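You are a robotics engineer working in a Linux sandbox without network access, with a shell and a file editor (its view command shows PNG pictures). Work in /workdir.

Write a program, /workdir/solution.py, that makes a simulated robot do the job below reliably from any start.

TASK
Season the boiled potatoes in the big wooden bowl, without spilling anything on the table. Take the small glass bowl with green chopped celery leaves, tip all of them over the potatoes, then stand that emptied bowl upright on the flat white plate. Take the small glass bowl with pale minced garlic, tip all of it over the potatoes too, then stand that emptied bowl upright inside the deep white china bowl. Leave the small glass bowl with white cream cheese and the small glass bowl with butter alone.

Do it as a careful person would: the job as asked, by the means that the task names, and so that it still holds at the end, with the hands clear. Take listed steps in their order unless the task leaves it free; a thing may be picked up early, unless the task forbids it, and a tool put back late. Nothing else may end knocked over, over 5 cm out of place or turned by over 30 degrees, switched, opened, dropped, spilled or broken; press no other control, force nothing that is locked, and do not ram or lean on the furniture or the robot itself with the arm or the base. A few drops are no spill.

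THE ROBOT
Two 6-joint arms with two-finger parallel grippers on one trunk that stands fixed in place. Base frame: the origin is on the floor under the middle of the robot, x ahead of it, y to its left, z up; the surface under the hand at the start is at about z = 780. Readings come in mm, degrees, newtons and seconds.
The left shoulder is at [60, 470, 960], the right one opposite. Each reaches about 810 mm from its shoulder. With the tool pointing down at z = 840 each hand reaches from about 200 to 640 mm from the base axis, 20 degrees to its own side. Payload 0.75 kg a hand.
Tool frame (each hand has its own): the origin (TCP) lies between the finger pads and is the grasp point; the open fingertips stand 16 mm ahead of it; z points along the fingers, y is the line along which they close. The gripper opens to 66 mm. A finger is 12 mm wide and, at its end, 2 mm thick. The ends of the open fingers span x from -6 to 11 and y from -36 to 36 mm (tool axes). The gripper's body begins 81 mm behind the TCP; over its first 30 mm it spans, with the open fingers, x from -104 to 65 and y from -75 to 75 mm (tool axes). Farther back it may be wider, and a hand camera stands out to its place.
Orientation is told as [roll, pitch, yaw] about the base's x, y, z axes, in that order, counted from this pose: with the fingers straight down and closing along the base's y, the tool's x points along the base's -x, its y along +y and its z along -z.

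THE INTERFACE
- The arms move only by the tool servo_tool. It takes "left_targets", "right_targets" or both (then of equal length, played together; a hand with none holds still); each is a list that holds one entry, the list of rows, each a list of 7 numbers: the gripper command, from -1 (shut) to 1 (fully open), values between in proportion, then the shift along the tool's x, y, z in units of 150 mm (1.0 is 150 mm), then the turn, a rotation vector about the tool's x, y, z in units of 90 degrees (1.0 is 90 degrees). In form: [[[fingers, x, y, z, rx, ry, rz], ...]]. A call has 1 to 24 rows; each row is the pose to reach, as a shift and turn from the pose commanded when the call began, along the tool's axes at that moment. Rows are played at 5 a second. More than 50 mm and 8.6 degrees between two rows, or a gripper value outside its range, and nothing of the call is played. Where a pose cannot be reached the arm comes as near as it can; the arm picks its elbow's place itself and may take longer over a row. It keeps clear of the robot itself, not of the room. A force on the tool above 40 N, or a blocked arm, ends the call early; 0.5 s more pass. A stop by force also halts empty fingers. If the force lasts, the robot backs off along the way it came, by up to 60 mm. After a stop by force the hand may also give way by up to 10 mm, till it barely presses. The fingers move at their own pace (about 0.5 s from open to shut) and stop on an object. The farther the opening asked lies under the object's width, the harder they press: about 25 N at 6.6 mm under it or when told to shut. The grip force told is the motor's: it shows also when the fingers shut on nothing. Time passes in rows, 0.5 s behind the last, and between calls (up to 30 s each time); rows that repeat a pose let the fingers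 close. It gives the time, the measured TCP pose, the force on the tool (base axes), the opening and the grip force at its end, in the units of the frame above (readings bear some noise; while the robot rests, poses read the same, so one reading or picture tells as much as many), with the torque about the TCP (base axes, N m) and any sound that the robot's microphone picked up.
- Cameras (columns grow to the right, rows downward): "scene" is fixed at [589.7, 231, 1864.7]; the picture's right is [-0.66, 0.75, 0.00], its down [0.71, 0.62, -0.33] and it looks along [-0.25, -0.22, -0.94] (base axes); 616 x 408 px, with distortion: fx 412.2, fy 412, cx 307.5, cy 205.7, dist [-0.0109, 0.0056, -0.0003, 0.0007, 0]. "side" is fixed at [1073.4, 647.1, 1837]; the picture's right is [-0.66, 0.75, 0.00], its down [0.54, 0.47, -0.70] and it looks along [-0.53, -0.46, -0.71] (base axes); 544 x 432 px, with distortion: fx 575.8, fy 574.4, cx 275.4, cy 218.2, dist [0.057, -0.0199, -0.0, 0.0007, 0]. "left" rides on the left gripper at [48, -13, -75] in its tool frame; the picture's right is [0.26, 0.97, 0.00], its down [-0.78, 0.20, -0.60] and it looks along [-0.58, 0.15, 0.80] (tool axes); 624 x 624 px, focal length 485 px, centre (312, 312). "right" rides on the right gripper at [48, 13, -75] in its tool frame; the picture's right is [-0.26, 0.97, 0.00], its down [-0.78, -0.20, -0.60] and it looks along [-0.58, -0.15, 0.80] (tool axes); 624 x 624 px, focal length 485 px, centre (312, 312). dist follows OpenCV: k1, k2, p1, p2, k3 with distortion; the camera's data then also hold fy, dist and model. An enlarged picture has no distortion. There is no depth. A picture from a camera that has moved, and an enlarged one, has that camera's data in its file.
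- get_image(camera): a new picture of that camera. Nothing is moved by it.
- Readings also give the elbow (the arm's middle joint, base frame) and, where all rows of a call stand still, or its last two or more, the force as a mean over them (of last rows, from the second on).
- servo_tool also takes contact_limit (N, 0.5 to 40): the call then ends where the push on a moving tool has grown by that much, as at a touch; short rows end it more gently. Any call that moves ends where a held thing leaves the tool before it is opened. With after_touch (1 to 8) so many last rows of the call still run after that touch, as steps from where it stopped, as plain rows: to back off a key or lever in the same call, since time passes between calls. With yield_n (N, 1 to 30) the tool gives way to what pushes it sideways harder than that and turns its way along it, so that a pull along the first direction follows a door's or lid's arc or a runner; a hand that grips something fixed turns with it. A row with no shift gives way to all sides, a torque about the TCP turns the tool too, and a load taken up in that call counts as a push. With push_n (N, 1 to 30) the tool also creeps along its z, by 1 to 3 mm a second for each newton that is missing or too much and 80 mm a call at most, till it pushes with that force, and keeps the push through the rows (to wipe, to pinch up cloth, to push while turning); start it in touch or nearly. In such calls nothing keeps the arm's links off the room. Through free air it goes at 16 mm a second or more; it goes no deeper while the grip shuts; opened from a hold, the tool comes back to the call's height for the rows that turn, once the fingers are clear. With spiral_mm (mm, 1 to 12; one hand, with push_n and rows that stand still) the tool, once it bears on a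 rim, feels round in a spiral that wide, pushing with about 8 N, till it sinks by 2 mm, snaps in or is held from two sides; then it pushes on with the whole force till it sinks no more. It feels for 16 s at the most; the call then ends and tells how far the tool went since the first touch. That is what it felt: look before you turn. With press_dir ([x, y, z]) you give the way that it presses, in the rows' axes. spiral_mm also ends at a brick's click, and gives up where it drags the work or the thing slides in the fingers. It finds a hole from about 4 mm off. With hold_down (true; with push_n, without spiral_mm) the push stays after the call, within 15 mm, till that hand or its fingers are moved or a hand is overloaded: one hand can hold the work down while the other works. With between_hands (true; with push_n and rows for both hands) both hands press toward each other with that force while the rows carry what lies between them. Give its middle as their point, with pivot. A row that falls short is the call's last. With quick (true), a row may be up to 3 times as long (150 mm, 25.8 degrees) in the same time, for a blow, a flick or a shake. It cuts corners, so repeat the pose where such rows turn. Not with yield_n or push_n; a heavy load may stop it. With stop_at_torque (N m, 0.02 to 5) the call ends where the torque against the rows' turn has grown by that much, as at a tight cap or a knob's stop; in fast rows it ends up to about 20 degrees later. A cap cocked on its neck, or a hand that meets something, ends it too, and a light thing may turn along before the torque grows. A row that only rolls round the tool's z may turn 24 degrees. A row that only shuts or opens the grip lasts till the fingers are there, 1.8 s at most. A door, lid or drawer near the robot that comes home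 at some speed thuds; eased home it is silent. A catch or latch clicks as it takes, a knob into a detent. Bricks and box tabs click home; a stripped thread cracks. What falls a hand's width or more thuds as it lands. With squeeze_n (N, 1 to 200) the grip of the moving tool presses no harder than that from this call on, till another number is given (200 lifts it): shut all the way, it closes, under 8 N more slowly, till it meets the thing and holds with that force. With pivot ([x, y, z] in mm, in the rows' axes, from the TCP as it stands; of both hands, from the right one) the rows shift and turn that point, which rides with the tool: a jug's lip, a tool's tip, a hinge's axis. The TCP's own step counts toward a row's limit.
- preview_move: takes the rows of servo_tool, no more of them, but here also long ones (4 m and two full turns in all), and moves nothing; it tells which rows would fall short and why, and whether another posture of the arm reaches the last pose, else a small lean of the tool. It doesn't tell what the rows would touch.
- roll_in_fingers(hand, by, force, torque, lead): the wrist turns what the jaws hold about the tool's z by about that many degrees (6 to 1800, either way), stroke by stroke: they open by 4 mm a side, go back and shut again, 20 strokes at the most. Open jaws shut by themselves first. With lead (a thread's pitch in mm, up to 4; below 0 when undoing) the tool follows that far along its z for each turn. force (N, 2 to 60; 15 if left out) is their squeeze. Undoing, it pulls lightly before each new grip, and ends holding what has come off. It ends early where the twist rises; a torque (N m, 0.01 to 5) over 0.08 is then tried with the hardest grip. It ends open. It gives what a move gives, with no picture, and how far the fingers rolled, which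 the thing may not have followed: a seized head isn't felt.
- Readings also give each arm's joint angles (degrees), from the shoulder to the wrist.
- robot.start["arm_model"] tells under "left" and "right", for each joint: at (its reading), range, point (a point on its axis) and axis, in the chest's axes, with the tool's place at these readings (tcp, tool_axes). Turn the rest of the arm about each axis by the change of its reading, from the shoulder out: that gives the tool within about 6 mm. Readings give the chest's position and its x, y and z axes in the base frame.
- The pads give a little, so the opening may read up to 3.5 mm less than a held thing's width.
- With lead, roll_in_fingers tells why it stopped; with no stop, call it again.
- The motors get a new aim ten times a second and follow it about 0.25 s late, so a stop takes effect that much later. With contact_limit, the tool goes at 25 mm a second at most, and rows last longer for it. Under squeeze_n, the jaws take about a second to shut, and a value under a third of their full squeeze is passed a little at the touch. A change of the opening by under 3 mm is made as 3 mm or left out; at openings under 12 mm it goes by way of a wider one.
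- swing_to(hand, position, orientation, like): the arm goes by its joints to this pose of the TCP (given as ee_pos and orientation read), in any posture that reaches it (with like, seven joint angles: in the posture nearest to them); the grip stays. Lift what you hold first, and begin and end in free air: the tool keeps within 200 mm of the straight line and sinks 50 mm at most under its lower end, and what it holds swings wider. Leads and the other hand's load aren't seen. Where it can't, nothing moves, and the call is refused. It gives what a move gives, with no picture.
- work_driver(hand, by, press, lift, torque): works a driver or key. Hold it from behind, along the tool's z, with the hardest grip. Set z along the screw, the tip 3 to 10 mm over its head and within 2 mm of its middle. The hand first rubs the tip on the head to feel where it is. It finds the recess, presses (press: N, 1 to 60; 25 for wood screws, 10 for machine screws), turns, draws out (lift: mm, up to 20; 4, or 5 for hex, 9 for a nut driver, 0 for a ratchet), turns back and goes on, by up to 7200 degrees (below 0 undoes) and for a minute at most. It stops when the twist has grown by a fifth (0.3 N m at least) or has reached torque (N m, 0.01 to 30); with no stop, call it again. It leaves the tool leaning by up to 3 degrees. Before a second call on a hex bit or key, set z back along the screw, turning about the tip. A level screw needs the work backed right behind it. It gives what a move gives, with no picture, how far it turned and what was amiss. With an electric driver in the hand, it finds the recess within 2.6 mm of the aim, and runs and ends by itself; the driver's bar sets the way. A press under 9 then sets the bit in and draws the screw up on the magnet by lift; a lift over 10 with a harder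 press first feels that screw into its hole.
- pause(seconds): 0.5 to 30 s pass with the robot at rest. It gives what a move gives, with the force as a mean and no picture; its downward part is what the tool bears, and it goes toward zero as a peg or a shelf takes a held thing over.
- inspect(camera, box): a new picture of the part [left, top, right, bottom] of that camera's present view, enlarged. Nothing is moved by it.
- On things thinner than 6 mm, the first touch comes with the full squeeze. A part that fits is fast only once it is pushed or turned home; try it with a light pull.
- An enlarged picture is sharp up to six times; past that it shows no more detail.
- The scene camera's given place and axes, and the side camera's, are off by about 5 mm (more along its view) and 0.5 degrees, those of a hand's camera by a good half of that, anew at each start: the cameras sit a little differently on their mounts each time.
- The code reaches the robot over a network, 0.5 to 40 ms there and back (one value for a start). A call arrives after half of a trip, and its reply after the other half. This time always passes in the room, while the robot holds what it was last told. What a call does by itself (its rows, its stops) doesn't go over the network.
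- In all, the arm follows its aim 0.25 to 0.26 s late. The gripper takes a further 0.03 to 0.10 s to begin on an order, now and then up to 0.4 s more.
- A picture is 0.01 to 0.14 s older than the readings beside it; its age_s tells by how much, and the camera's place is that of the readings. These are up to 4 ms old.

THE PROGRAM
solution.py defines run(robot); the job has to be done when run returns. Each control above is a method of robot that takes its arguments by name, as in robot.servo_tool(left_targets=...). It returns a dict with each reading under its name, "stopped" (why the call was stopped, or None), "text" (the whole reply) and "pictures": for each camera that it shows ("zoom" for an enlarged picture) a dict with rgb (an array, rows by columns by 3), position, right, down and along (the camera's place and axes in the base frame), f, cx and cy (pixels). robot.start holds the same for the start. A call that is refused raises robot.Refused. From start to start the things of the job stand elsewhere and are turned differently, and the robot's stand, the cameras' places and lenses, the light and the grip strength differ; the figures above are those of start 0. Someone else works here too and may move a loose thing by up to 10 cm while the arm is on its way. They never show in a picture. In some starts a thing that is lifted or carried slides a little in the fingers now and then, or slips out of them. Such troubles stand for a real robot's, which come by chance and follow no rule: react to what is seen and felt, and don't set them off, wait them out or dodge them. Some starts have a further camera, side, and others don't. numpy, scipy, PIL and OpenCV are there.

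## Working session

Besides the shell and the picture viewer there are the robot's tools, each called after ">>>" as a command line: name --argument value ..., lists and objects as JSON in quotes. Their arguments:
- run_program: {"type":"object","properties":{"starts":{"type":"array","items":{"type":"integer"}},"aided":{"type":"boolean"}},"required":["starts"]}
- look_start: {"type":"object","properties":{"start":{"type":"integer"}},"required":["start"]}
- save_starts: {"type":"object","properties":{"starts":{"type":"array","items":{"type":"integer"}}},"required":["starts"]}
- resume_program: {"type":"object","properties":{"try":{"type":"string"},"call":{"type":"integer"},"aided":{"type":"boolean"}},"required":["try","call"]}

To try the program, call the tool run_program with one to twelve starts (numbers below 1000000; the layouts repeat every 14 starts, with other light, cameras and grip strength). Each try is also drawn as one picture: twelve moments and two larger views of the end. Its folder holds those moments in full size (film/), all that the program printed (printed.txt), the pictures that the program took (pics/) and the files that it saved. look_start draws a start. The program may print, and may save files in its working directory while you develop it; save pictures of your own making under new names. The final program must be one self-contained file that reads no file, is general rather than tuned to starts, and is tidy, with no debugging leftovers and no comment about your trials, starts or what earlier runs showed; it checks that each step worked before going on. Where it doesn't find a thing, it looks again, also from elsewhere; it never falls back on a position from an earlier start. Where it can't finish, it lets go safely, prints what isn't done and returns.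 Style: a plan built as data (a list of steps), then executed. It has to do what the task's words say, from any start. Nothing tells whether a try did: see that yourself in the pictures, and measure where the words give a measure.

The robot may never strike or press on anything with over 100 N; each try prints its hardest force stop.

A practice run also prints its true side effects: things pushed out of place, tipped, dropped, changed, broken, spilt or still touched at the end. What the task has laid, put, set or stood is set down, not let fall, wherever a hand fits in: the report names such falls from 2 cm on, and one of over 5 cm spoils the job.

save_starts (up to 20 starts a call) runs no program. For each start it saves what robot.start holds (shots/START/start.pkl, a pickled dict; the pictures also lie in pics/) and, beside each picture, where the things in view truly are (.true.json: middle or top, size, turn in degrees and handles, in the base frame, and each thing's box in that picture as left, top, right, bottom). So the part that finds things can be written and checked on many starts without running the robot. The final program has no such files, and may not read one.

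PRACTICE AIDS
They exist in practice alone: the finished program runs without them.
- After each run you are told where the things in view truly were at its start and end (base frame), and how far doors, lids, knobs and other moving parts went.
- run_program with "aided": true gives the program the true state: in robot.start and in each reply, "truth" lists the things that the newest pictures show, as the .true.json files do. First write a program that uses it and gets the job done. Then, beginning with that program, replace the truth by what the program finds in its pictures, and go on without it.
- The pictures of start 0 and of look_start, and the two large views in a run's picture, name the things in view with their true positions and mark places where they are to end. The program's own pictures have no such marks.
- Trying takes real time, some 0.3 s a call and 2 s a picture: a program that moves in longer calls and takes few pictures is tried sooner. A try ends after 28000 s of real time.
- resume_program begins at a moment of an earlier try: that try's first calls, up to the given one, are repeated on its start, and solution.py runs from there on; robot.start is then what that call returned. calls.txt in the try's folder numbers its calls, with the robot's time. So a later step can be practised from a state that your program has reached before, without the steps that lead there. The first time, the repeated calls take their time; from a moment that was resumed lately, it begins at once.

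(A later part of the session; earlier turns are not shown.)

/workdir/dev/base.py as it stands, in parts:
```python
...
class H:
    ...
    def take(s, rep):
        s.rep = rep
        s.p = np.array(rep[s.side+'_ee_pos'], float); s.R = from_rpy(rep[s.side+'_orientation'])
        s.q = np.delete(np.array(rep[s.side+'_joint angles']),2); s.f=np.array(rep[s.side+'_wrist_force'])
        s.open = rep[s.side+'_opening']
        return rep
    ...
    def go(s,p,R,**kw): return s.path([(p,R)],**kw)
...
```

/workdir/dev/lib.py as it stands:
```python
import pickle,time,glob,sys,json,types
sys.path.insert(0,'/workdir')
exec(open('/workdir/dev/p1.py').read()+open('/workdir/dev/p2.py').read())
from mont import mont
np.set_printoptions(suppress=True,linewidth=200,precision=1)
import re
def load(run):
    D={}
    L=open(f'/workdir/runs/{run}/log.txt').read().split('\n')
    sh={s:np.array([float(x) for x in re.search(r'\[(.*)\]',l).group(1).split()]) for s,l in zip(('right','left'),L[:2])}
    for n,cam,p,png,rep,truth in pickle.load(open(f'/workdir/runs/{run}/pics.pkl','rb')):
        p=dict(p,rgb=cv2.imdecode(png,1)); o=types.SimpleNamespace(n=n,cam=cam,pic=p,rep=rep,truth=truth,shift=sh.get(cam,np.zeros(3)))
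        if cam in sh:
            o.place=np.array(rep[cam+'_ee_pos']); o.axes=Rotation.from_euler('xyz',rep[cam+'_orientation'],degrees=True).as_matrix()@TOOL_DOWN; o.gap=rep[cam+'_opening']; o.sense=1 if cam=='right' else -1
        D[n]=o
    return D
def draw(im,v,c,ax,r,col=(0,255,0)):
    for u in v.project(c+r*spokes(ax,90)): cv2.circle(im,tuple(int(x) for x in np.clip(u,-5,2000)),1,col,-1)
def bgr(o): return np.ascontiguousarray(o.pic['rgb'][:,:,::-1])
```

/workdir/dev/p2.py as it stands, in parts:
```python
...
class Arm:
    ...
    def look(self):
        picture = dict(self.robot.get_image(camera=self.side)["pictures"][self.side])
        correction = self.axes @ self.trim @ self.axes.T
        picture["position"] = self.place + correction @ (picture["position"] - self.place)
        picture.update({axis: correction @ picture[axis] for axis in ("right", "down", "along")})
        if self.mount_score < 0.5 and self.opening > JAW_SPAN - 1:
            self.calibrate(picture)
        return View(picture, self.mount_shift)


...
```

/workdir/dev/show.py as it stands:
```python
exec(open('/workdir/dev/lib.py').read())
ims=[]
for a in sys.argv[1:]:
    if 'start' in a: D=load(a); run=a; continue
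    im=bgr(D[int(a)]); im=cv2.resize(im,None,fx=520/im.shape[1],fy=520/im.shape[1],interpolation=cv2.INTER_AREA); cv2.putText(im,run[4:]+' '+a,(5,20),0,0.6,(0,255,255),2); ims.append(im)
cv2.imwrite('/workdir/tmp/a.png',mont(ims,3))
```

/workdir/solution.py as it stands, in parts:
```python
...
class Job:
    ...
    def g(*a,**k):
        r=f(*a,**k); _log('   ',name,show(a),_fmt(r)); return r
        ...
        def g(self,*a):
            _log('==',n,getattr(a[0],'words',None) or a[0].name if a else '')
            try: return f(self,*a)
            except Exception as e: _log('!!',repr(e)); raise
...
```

```bash
cd /workdir; for s in 25 20; do echo START $s; sed -n '14,400p' runs/007_start$s/log.txt | sed -E 's/woode\[[^ ]* //; s/get_image //; s/ servi.*//; s/ plate\[.*//; s/ q \[[^]]*\]//' | cut -c1-135 | grep -v "guess \[480" | head -52; done
```

```text
START 25
  #6 PIC inspect scene glass[600,-180,801]/0
    match_filling celery bowl 1.00 [ 606. -183.  800.]
    match_ring  0.78 [ 600.5 -180.5  821. ]
    choose_azimuth  41.63 43.17
  #7 r n18 [ 624.6 -209.   917.2] lag [-0.8 -1.9 -3. ] [-1.5  0.5  0.4] F [-21.7  -8.1   0.4] gap 66.0 res -1.3 t 13
  #8 PIC right glass[600,-180,801]/0
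    match_glass guess [ 600.5 -180.5  821. ] 0.65 [ 598.8 -182.2  818.9]
    fit_glass  0.83 [ 598.3 -182.1  817.6] ax[0.4 0.3]
  #9 r n6 [ 632.6 -214.8  858.7] lag [-0.2 -0.1  0.4] [-1.3 -0.4  0.4] F [4.3 1.5 4.5] gap 34.1 res 2.1 t 16
  #10 PIC right glass[600,-180,801]/0
    match_glass guess [ 599.  -181.6  817.6] 0.43 [ 599.5 -182.3  817.6]
    fit_glass  0.43 [ 598.7 -181.7  817.1] ax[0.5 0.4]
  #11 r n2 [ 629.  -214.4  837. ] lag [ 0.8 -1.5  1.9] [-0.6 -0.3  0.5] F [4.7 1.5 4.2] gap 34.1 res 2.7 t 17
  #12 r n3 [ 624.9 -210.3  811.2] lag [ 2.1 -3.6  1.8] [-0.7 -0.1  0.2] F [5.2 0.5 4.3] gap 34.1 res 2.7 t 18
  #13 PIC right glass[600,-180,801]/0
    match_glass guess [ 598.7 -181.7  817.1] 0.38 [ 599.6 -181.4  817.1]
    fit_glass  0.41 [ 599.2 -181.1  817.6] ax[ 0.2 -1. ]
  #14 r n4 [ 624.4 -209.6  810.4] lag [ 1.6 -2.9  1. ] [-0.8 -0.   0.1] F [ 4.9 -0.1  5.7] gap 5.5 res 2.9 t 20
  #15 r n7 [ 617.9 -211.   841.5] lag [ -4.9  -4.3 -32.9] [-2.   2.7  0.3] F [-2.8 -0.9 -9.4] gap 5.3 res -20.4 t 22
  #16 PIC right glass[595,-183,833]/4
    grip [35.  15.   7.2  0. ] seen [32.9 14.3  8.9 -1.7] share 0.40 middle [ 592.6 -184.9  829.1]
== tip tip the celery over the potatoes
  #17 r n17 [558.6 -16.6 925.7] lag [ 2.1 -3.5 -5.9] [-1.5 -0.1  0.1] F [6.7 4.2 4.8] gap 3.4 res -1.0 t 27
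  #18 PIC right glass[534,16,912]/5
    grip [35.  15.   7.2  0. ] seen [31.  17.  12.3 -2. ] share 0.19 middle [530.9   6.3 912. ]
  #19 PIC scene glass[534,16,911]/5
    match_vessel wooden bowl guess [581.  49. 864.] 0.79 [580.  48. 864.]
  #21 r n45 [544.   41.5 979.6] lag [  1.5  -0.6 -14.4] [-2.   0.9  0.1] F [-14.3 -14.1   6. ] gap 3.1 res -4.7 t 38
  #22 r n10 [543.4  41.8 979.5] lag [  0.9  -0.3 -14.5] [-1.8  0.7  0.1] F [-6.5 -6.3  3.2] gap 3.1 res -5.9 t 41
  #24 r n30 [557.2 -16.1 897.8] lag [  0.7  -3.  -33.8] [-2.5  1.1  0.3] F [27.8 19.8 -2.2] gap 3.1 res -17.8 t 48
== stand stand the celery bowl on the plate
  #25 PIC right glass[534,18,884]/6
    grip [38.  14.5 15.6 -1.6] seen [38.  14.5 15.6 -1.6] share 0.36 middle [531.8   3.9 892.8]
    choose_azimuth  44.52 71.01
  #26 r n16 [ 475.8 -201.2  912.7] lag [-0.5 -1.1  1.2] [-1.  -0.6  0.5] F [3.7 1.7 4.3] gap 3.1 res 2.4 t 52
  #27 PIC right glass[444,-178,898]/11
    grip [38.  14.5 15.6 -1.6] seen [39.1 13.  19.3 -0.6] share 0.29 middle [ 445.1 -191.   907.3]
    match_vessel white plate guess [ 445.7 -189.6  795.6] 0.86 [ 443.7 -190.6  795.6]
  #28 r n5 [ 473.9 -202.   862.3] lag [-1. -2.  1.] [-0.8 -0.6  0.6] F [3.9 1.5 4.6] gap 2.9 res 2.4 t 54
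  #29 PIC right glass[443,-178,847]/14
    grip [38.  14.5 15.6 -1.6] seen [36.1 14.7 18.9 -1.2] share 0.28 middle [ 443.3 -191.5  857.4]
    match_vessel white plate guess [ 443.7 -190.6  795.6] 0.46 [ 443.7 -191.6  795.6]
  #30 r n4 [ 475.5 -201.6  834.7] lag [ 0.2 -1.5  1.3] [-0.6 -0.5  0.7] F [3.6 1.3 4.1] gap 2.9 res 2.3 t 56
  #31 r n2 [ 476.5 -203.   826.2] lag [ 2.4 -2.3  5. ] [-0.4 -0.8  0.2] F [ 4.2 -0.6  8.8] gap 2.9 res 6.2 t 57
  #32 r n1 [ 477.4 -203.1  825.5] lag [ 3.3 -2.4  7.3] [-0.1 -0.6 -0.1] F [ 0.8 -1.3 11.5] gap 2.9 res 8.4 t 58
  #33 r n1 [ 478.1 -203.   824.5] lag [ 4.  -2.3  9.3] [ 0.1 -0.7 -0.4] F [ 0.3 -2.8 13.2] gap 2.9 res 10.1 t 58
  #34 r n1 [ 478.9 -202.6  823.8] lag [ 4.8 -1.9 11.6] [ 0.4 -0.8 -0.5] F [ 2.6 -1.9 16.6] gap 3.4 res 12.7 t 59
!! Setback('the glass bowl met something too soon')
== recover stand the celery bowl on the plate
== stand stand the celery bowl on the plate
  #35 PIC right glass[448,-178,811]/15
    grip [38.  14.5 15.6 -1.6] seen [37.7 12.5 19.5 -0.8] share 0.26 middle [ 448.5 -191.3  818.9]
START 20
  #6 PIC inspect scene glass[550,-180,801]/0
    match_filling celery bowl 0.00 [224.  84. 800.]
  #7 PIC inspect scene glass[550,-180,801]/0
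    match_filling celery bowl 1.00 [ 549. -179.  800.]
    match_ring  0.79 [ 545.5 -175.5  821. ]
    choose_azimuth  44.26 66.23
  #8 r n21 [ 576.3 -192.6  924.9] lag [-2.6 -2.4  4.7] [0.6 0.  0.3] F [-15.1  -4.7   1. ] gap 65.9 res 2.8 t 16
  #9 PIC right glass[550,-180,801]/0
    match_glass guess [ 545.5 -175.5  821. ] 0.66 [ 552.5 -177.4  822.1]
    fit_glass  0.71 [ 551.3 -176.7  817.1] ax[0.1 1.3]
  #10 r n7 [ 594.1 -190.8  854.7] lag [-3.8  0.5  4.3] [0.8 0.7 0.1] F [-21.2  -6.2   2. ] gap 34.0 res 3.0 t 19
  #11 PIC right glass[550,-180,801]/0
    match_glass guess [ 551.4 -174.3  817.4] 0.40 [ 550.7 -178.6  817.4]
    fit_glass  0.56 [ 550.6 -177.9  818.2] ax[ 0.6 -1.1]
  #12 r n2 [ 594.1 -193.2  839.1] lag [0.4 2.5 6.8] [ 0.6 -0.1  0.1] F [ 4.7 -0.1  4.4] gap 34.0 res 5.2 t 20
  #13 r n3 [ 585.3 -194.   813. ] lag [1.7 1.1 7.3] [ 0.7 -0.3  0. ] F [ 3.2 -0.5  5.1] gap 34.0 res 5.8 t 21
  #14 PIC right glass[550,-180,801]/0
    match_glass guess [ 550.6 -177.9  818.2] 0.39 [ 549.7 -179.4  818.2]
    fit_glass  0.42 [ 549.3 -179.4  819.5] ax[ 0.8 -1.3]
  #15 r n4 [ 585.2 -193.6  812.2] lag [1.6 1.5 6.5] [ 0.8 -0.1  0. ] F [-3.  -1.4  4.7] gap 5.5 res 5.2 t 22
  #16 r n7 [ 576.5 -196.   843.8] lag [ -7.1  -0.9 -26.9] [-0.1  2.8  0.2] F [ 2.3  1.2 -9.8] gap 5.5 res -17.5 t 24
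  #17 PIC right glass[543,-180,835]/6
    grip [35.  15.   7.3  0. ] seen [32.1 15.3 12.2 -0.7] share 0.38 middle [ 542.8 -181.7  832.4]
== tip tip the celery over the potatoes
  #18 r n16 [535.1   7.8 938.1] lag [ 1.6 -1.6  4.6] [0.2 0.1 0.1] F [4.5 2.8 4.3] gap 5.2 res 4.1 t 30
  #19 PIC right glass[508,30,924]/3
    grip [34.1 17.3 13.8 -0.2] seen [34.1 17.3 13.8 -0.2] share 0.35 middle [508.1  28.4 930.2]
  #20 PIC scene glass[508,30,923]/3
    match_vessel wooden bowl guess [525.  55. 864.] 0.79 [524.  54. 864.]
  #22 r n45 [492.1  41.9 997.6] lag [-0.  -0.9  1.6] [-0.1  0.8  0.3] F [-11.7 -12.1   5.6] gap 5.2 res 3.2 t 41
  #23 r n10 [491.6  43.2 998.1] lag [-0.5  0.4  2.1] [-0.1  0.5  0.3] F [-10.3 -10.2   5.5] gap 5.2 res 3.4 t 44
  #25 r n30 [533.9   6.8 917.3] lag [  0.4  -2.6 -16.2] [-0.8  1.3  0. ] F [-10.3  -9.   -7. ] gap 4.4 res -11.0 t 51
== stand stand the celery bowl on the plate
  #26 PIC right glass[508,31,904]/3
    grip [34.1 17.3 13.8 -0.2] seen [33.6 16.8 18.  -0.4] share 0.33 middle [506.8  27.3 909.6]
    choose_azimuth  43.85 75.16
  #27 r n15 [ 425.7 -195.5  921.9] lag [-0.2  2.2  6.7] [ 0.8 -0.4  0.2] F [1.8 0.8 4.9] gap 4.1 res 5.4 t 55
  #28 PIC right glass[390,-180,911]/6
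    grip [34.1 17.3 13.8 -0.2] seen [34.  17.6 19.3 -0.6] share 0.34 middle [ 392.7 -186.7  915.1]
    match_vessel white plate guess [ 392.8 -188.9  797.5] 0.73 [ 399.8 -182.9  797.5]
  #29 r n5 [ 433.8 -193.2  866.8] lag [0.7 0.7 7.2] [ 1.  -0.7  0.1] F [ 1.5 -0.5  4.4] gap 4.1 res 5.5 t 57
  #30 PIC right glass[398,-177,856]/6
    grip [34.1 17.3 13.8 -0.2] seen [32.1 19.2 19.3 -0.9] share 0.32 middle [ 400.8 -184.4  860. ]
    match_vessel white plate guess [ 399.8 -182.9  797.5] 0.47 [ 395.8 -183.9  797.5]
  #31 r n4 [ 430.5 -192.   838.5] lag [2.3 1.4 7.5] [ 0.8 -0.7  0.2] F [ 1.9 -0.1  4.8] gap 3.7 res 5.8 t 59
  #32 r n2 [ 427.9 -191.4  826.3] lag [1.3 2.7 7.6] [ 0.9 -0.6  0.1] F [2.8 0.6 3.6] gap 3.7 res 5.3 t 60
  #33 r n1 [ 427.3 -191.1  822.7] lag [0.7 3.  7. ] [ 0.9 -0.3  0. ] F [-1.1 -0.8  4.3] gap 3.7 res 5.3 t 60
  #34 r n1 [ 427.1 -191.2  819.5] lag [0.5 2.9 6.8] [ 1.  -0.3  0.3] F [-0.4  0.6  4.4] gap 3.7 res 5.2 t 61
  #35 r n1 [ 427.2 -191.3  818.7] lag [0.6 2.8 9. ] [ 1.  -0.2  0. ] F [-6.6 -4.6  7.9] gap 3.7 res 7.8 t 62
  #36 r n1 [ 428.1 -191.2  817.6] lag [ 1.5  2.9 10.9] [ 1.2 -0.3 -0.1] F [-4.5 -3.1 10.1] gap 3.7 res 9.7 t 63
  #37 r n1 [ 428.3 -191.2  817.6] lag [1.7 2.9 6.5] [ 1.2 -0.3 -0.2] F [-3.9  0.1  3.9] gap 3.7 res 4.9 t 63
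  #38 r n4 [ 428.3 -191.2  817.7] lag [1.7 2.9 6.6] [ 1.2 -0.3 -0.2] F [-3.5 -0.6 -0.3] gap 29.6 res 3.2 t 65
```

```bash
cd /workdir; python3 dev/show.py 007_start25 16 18 25 27 29 007_start20 17 19 26 30; for s in 20 21 22 23 24; do echo $s; grep -E "gap [0-9]\.[0-9]" runs/007_start$s/log.txt | sed -E 's/.* ([rl]) n.*gap ([0-9.]+).*/\1\2/' | tr '\n' ' '; echo; done
```

```text
20
r5.5 r5.5 r5.2 r5.2 r5.2 r4.4 r4.1 r4.1 r3.7 r3.7 r3.7 r3.7 r3.7 r3.7 r3.7 l5.5 l5.5 l5.5 l4.8 l4.8 l4.8 l4.8 l4.8 l4.4 l4.4 l4.4 l4.4 l4.4 l4.4 l4.4 l4.4 l4.4 
21
r5.8 r5.6 r5.6 r5.6 r5.4 r5.4 r5.6 r5.6 r5.6 r5.6 r5.6 r5.6 r5.6 r5.6 r5.6 r5.4 r5.4 l5.8 l5.1 l5.1 l5.1 l5.1 l5.0 l5.0 l5.0 l5.0 l5.0 l5.0 l5.0 l5.0 l5.0 l5.0 l5.0 
22
r5.5 r5.5 r5.5 r5.2 r5.2 r5.2 r5.2 r5.2 r5.2 r5.2 r5.2 r5.2 r5.2 r5.2 r5.2 r5.2 r5.2 r5.2 r5.2 l5.5 l5.5 l5.5 l5.5 l5.5 l5.5 l5.5 l5.5 l5.5 l5.5 l5.5 l5.5 l5.5 l5.2 l5.2 l5.2 
23
r5.4 r5.4 r5.4 r5.4 r5.4 r5.4 r5.4 r5.1 r5.1 r5.1 r5.1 r5.1 r5.1 r5.1 r5.1 r5.1 r5.1 r5.1 r5.1 r5.1 l5.4 l5.1 l5.1 l5.1 l5.1 l5.1 l5.1 l5.1 l5.1 l5.1 l5.1 l5.1 l5.1 l5.1 l5.1 l5.1 
24
r5.7 r5.2 r5.2 r5.2 r5.2 r5.1 r5.1 r5.1 r5.1 r5.1 r5.1 r5.1 r5.1 r5.1 r5.1 r5.1 r5.1 r5.0 l5.5 l5.4 l5.4 l5.2 l5.2 l5.2 l5.2 l5.2 l5.2 l5.2 l5.2 l5.2 l5.2 l5.2 l5.2 
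```

View /workdir/tmp/a.png

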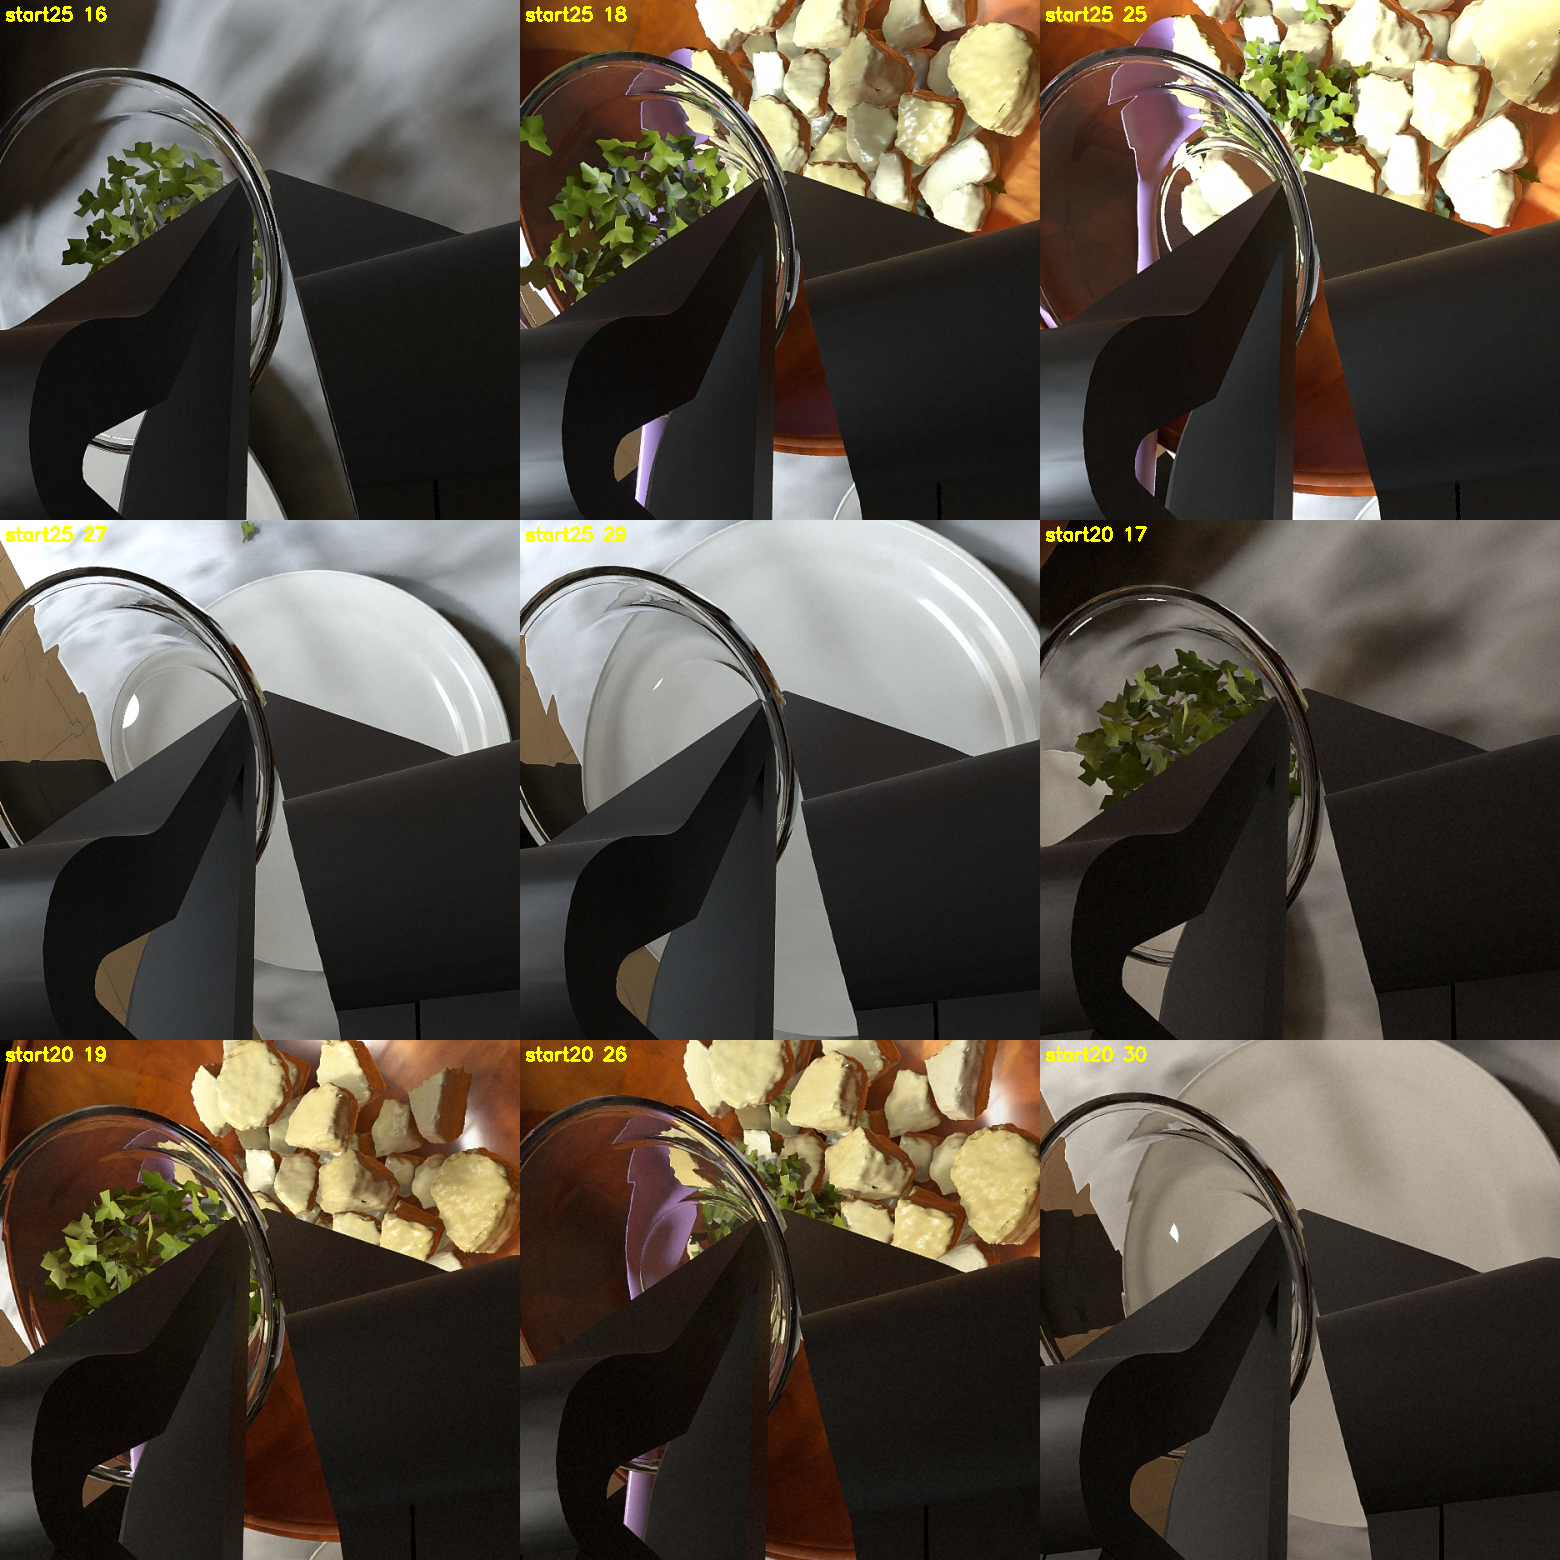

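```bash
cd /workdir
head -20 runs/007_start25/calls.txt; cp solution.py tmp/sol_007.py; cat dev/base.py > solution.py; cat >> solution.py <<'E'
def run(robot):
    np.set_printoptions(suppress=True,linewidth=200,precision=1)
    h=H(robot,'right'); h.grip=-1; h.cp=h.p+[4.9,4.3,32.9]
    def lg(t):
        r=robot.get_image(camera='right'); g=[t for t in r['truth'] if t['name']=='small glass bowl'][0]
        print(t,'t%.1f'%h.rep['clock'],h.p,h.open,h.rep['right_grasp_force'],h.f,np.array(g['centre'])-h.p,g['tilt'],g['yaw'],h.rep['stopped'])
    lg('0')
    for k in range(2): h.go(h.cp+[0,0,35],h.cR,step=20); lg('up')
    for k in range(5): h.go(h.cp+[-13,38,0],h.cR,step=20); lg('side')
    for k in range(4): h.take(robot.pause(seconds=3)); lg('wait')
    for k in range(4): h.go(h.cp+[0,-40*(-1)**k,0],h.cR,step=20); lg('side')
E
```

```text
1 4.2 s servo_tool
2 7.8 s servo_tool
3 7.8 s get_image
4 8.9 s get_image
5 8.9 s inspect
6 9.1 s inspect
7 13.4 s servo_tool
8 13.4 s get_image
9 15.6 s servo_tool
10 15.6 s get_image
11 16.7 s servo_tool
12 17.9 s servo_tool
13 17.9 s get_image
14 19.6 s servo_tool
15 21.5 s servo_tool
16 21.6 s get_image
17 27.4 s servo_tool
18 27.4 s get_image
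19 27.9 s get_image
20 33.3 s servo_tool
```

>>> resume_program --try "runs/007_start25" --call 15 --aided true

```text
start 25: the program ran to its end; ended at 48 s after 31 calls; force stops 0; side effects: herb bowl is still touched; picture: runs/008_start25/film.png
truly, at the start (base frame, mm): small glass bowl middle [600.0, -180.0, 801.0], turned -90.0 degrees; wooden bowl middle [580.0, 50.0, 822.0], turned -90.0 degrees; side plate middle [445.0, -190.0, 790.0], turned -90.0 degrees; small glass bowl middle [590.0, 359.0, 801.0], turned -176.0 degrees; serving dish middle [428.0, 317.0, 814.0], turned -56.0 degrees; serving spoon middle [484.0, 46.0, 845.0], turned -134.0 degrees; potato piece middle [507.0, 61.0, 798.0], turned -89.0 degrees; potato piece middle [531.0, 47.0, 815.0], turned -97.0 degrees; potato piece middle [570.0, 95.0, 814.0], turned -86.0 degrees; potato piece middle [523.0, 30.0, 798.0], turned -93.0 degrees; potato piece middle [552.0, 74.0, 797.0], turned -91.0 degrees; potato piece middle [563.0, 50.0, 811.0], turned -85.0 degrees; dish cloth middle [651.0, -651.0, 769.0], its own corners [[484.0, -523.0, 769.0], [521.0, -808.0, 769.0], [809.0, -775.0, 769.0], [771.0, -490.0, 770.0]], 100% lying open; potato piece middle [584.0, 72.0, 809.0], turned -97.0 degrees; potato piece middle [548.0, 28.0, 794.0], turned -89.0 degrees; potato piece middle [559.0, 10.0, 814.0], turned -89.0 degrees
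truly, at the end (base frame, mm): small glass bowl middle [532.0, 14.0, 924.0], turned -101.0 degrees; wooden bowl middle [580.0, 50.0, 822.0], turned -90.0 degrees; side plate middle [445.0, -190.0, 790.0], turned -90.0 degrees; small glass bowl middle [590.0, 359.0, 801.0], turned -176.0 degrees; serving dish middle [428.0, 317.0, 814.0], turned -56.0 degrees; potato piece middle [559.0, 10.0, 814.0], turned -89.0 degrees; potato piece middle [581.0, -11.0, 814.0], turned -84.0 degrees; serving spoon middle [484.0, 46.0, 845.0], turned -134.0 degrees; potato piece middle [590.0, 12.0, 814.0], turned -91.0 degrees; potato piece middle [606.0, -9.0, 816.0], turned -80.0 degrees; potato piece middle [589.0, -43.0, 807.0], turned -90.0 degrees; potato piece middle [554.0, -25.0, 801.0], turned -92.0 degrees; potato piece middle [537.0, -10.0, 800.0], turned -90.0 degrees; potato piece middle [531.0, 47.0, 815.0], turned -97.0 degrees; potato piece middle [598.0, -31.0, 802.0], turned -95.0 degrees; potato piece middle [570.0, -16.0, 793.0], turned -90.0 degrees
0 t21.5 [ 618.  -210.9  841.5] 5.3 33.1 [-2.3 -1.9 -9.6] [-23.   27.9  -8.5] 4 -90.0 None
up t22.5 [ 617.8 -211.1  877.1] 5.3 33.4 [-2.3 -0.9 -9.6] [-23.8  28.1  -8.1] 4 -90.0 None
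up t23.5 [ 616.4 -211.1  911.3] 3.8 33.2 [-2.3  0.7 -7.7] [-20.4  35.1 -11.3] 5 -102.0 None
side t24.7 [ 602.6 -173.9  913.7] 3.4 33.1 [ 3.1  0.5 -6.5] [-20.6  34.9 -12.7] 4 -101.0 None
side t25.9 [ 589.9 -135.8  922.1] 3.4 33.0 [-8.8 -5.  -5.9] [-19.9  35.8 -13.1] 4 -101.0 None
side t27.1 [580.3 -98.5 939.2] 3.4 33.2 [-20.3 -13.4  -3.4] [-20.3  35.5 -14.2] 5 -101.0 None
side t28.3 [568.1 -59.1 937. ] 3.4 32.7 [-22.1 -15.9  -4.4] [-20.1  36.1 -14. ] 5 -101.0 None
side t29.4 [554.3 -22.6 938.6] 3.4 33.1 [-24.1 -18.5  -4.7] [-20.3  36.6 -13.6] 6 -101.0 None
wait t33.0 [554.8 -22.  939.1] 3.4 33.3 [-18.4 -14.6  -3.5] [-20.8  36.  -14.1] 6 -101.0 None
wait t36.6 [554.9 -21.6 939.1] 3.4 33.6 [-14.7 -11.9  -2.4] [-20.9  36.6 -14.1] 6 -101.0 None
wait t40.2 [554.7 -21.5 938.8] 3.4 32.8 [-11.1  -9.9  -1.9] [-20.7  36.5 -13.8] 6 -101.0 None
wait t43.8 [554.7 -21.3 938.5] 3.4 32.9 [-8.7 -7.9 -1.9] [-20.7  36.3 -13.5] 6 -101.0 None
side t44.7 [552.3 -60.5 916.8] 3.4 32.7 [23.2 15.4 -1.2] [-20.3  35.5 -13.8] 4 -101.0 None
side t45.7 [553.3 -22.2 939. ] 3.4 33.5 [-22.7 -17.8  -4.6] [-20.3  36.2 -14. ] 5 -101.0 None
side t46.7 [552.5 -59.7 915.6] 3.4 33.2 [23.8 16.6 -2.1] [-20.5  35.7 -14.6] 4 -101.0 None
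side t47.7 [552.5 -22.8 938.3] 3.4 33.0 [-22.6 -17.4  -4.7] [-20.5  36.8 -14.3] 5 -101.0 None
```

```bash
cd /workdir; wc -l dev/*.py; ls runs
```

```text
  101 dev/base.py
   30 dev/collect.py
   23 dev/e1.py
   37 dev/e2.py
   62 dev/hook.py
   18 dev/k1.py
   19 dev/lib.py
  371 dev/p1.py
  306 dev/p2.py
  388 dev/p3.py
    6 dev/show.py
   23 dev/t1.py
   33 dev/t2.py
   19 dev/t3.py
   10 dev/t4.py
    5 dev/t5.py
   13 dev/t6.py
   20 dev/v1.py
   20 dev/v2.py
   22 dev/v3.py
   19 dev/v4.py
   27 dev/v5.py
   45 dev/v6.py
   30 dev/v7.py
  114 dev/vis.py
 1761 total
002_start0
003_start0
004_start1
004_start10
004_start11
004_start13
004_start2
004_start3
004_start4
004_start5
004_start6
004_start7
004_start8
004_start9
005_start0
006_start0
007_start20
007_start21
007_start22
007_start23
007_start24
007_start25
008_start25
```

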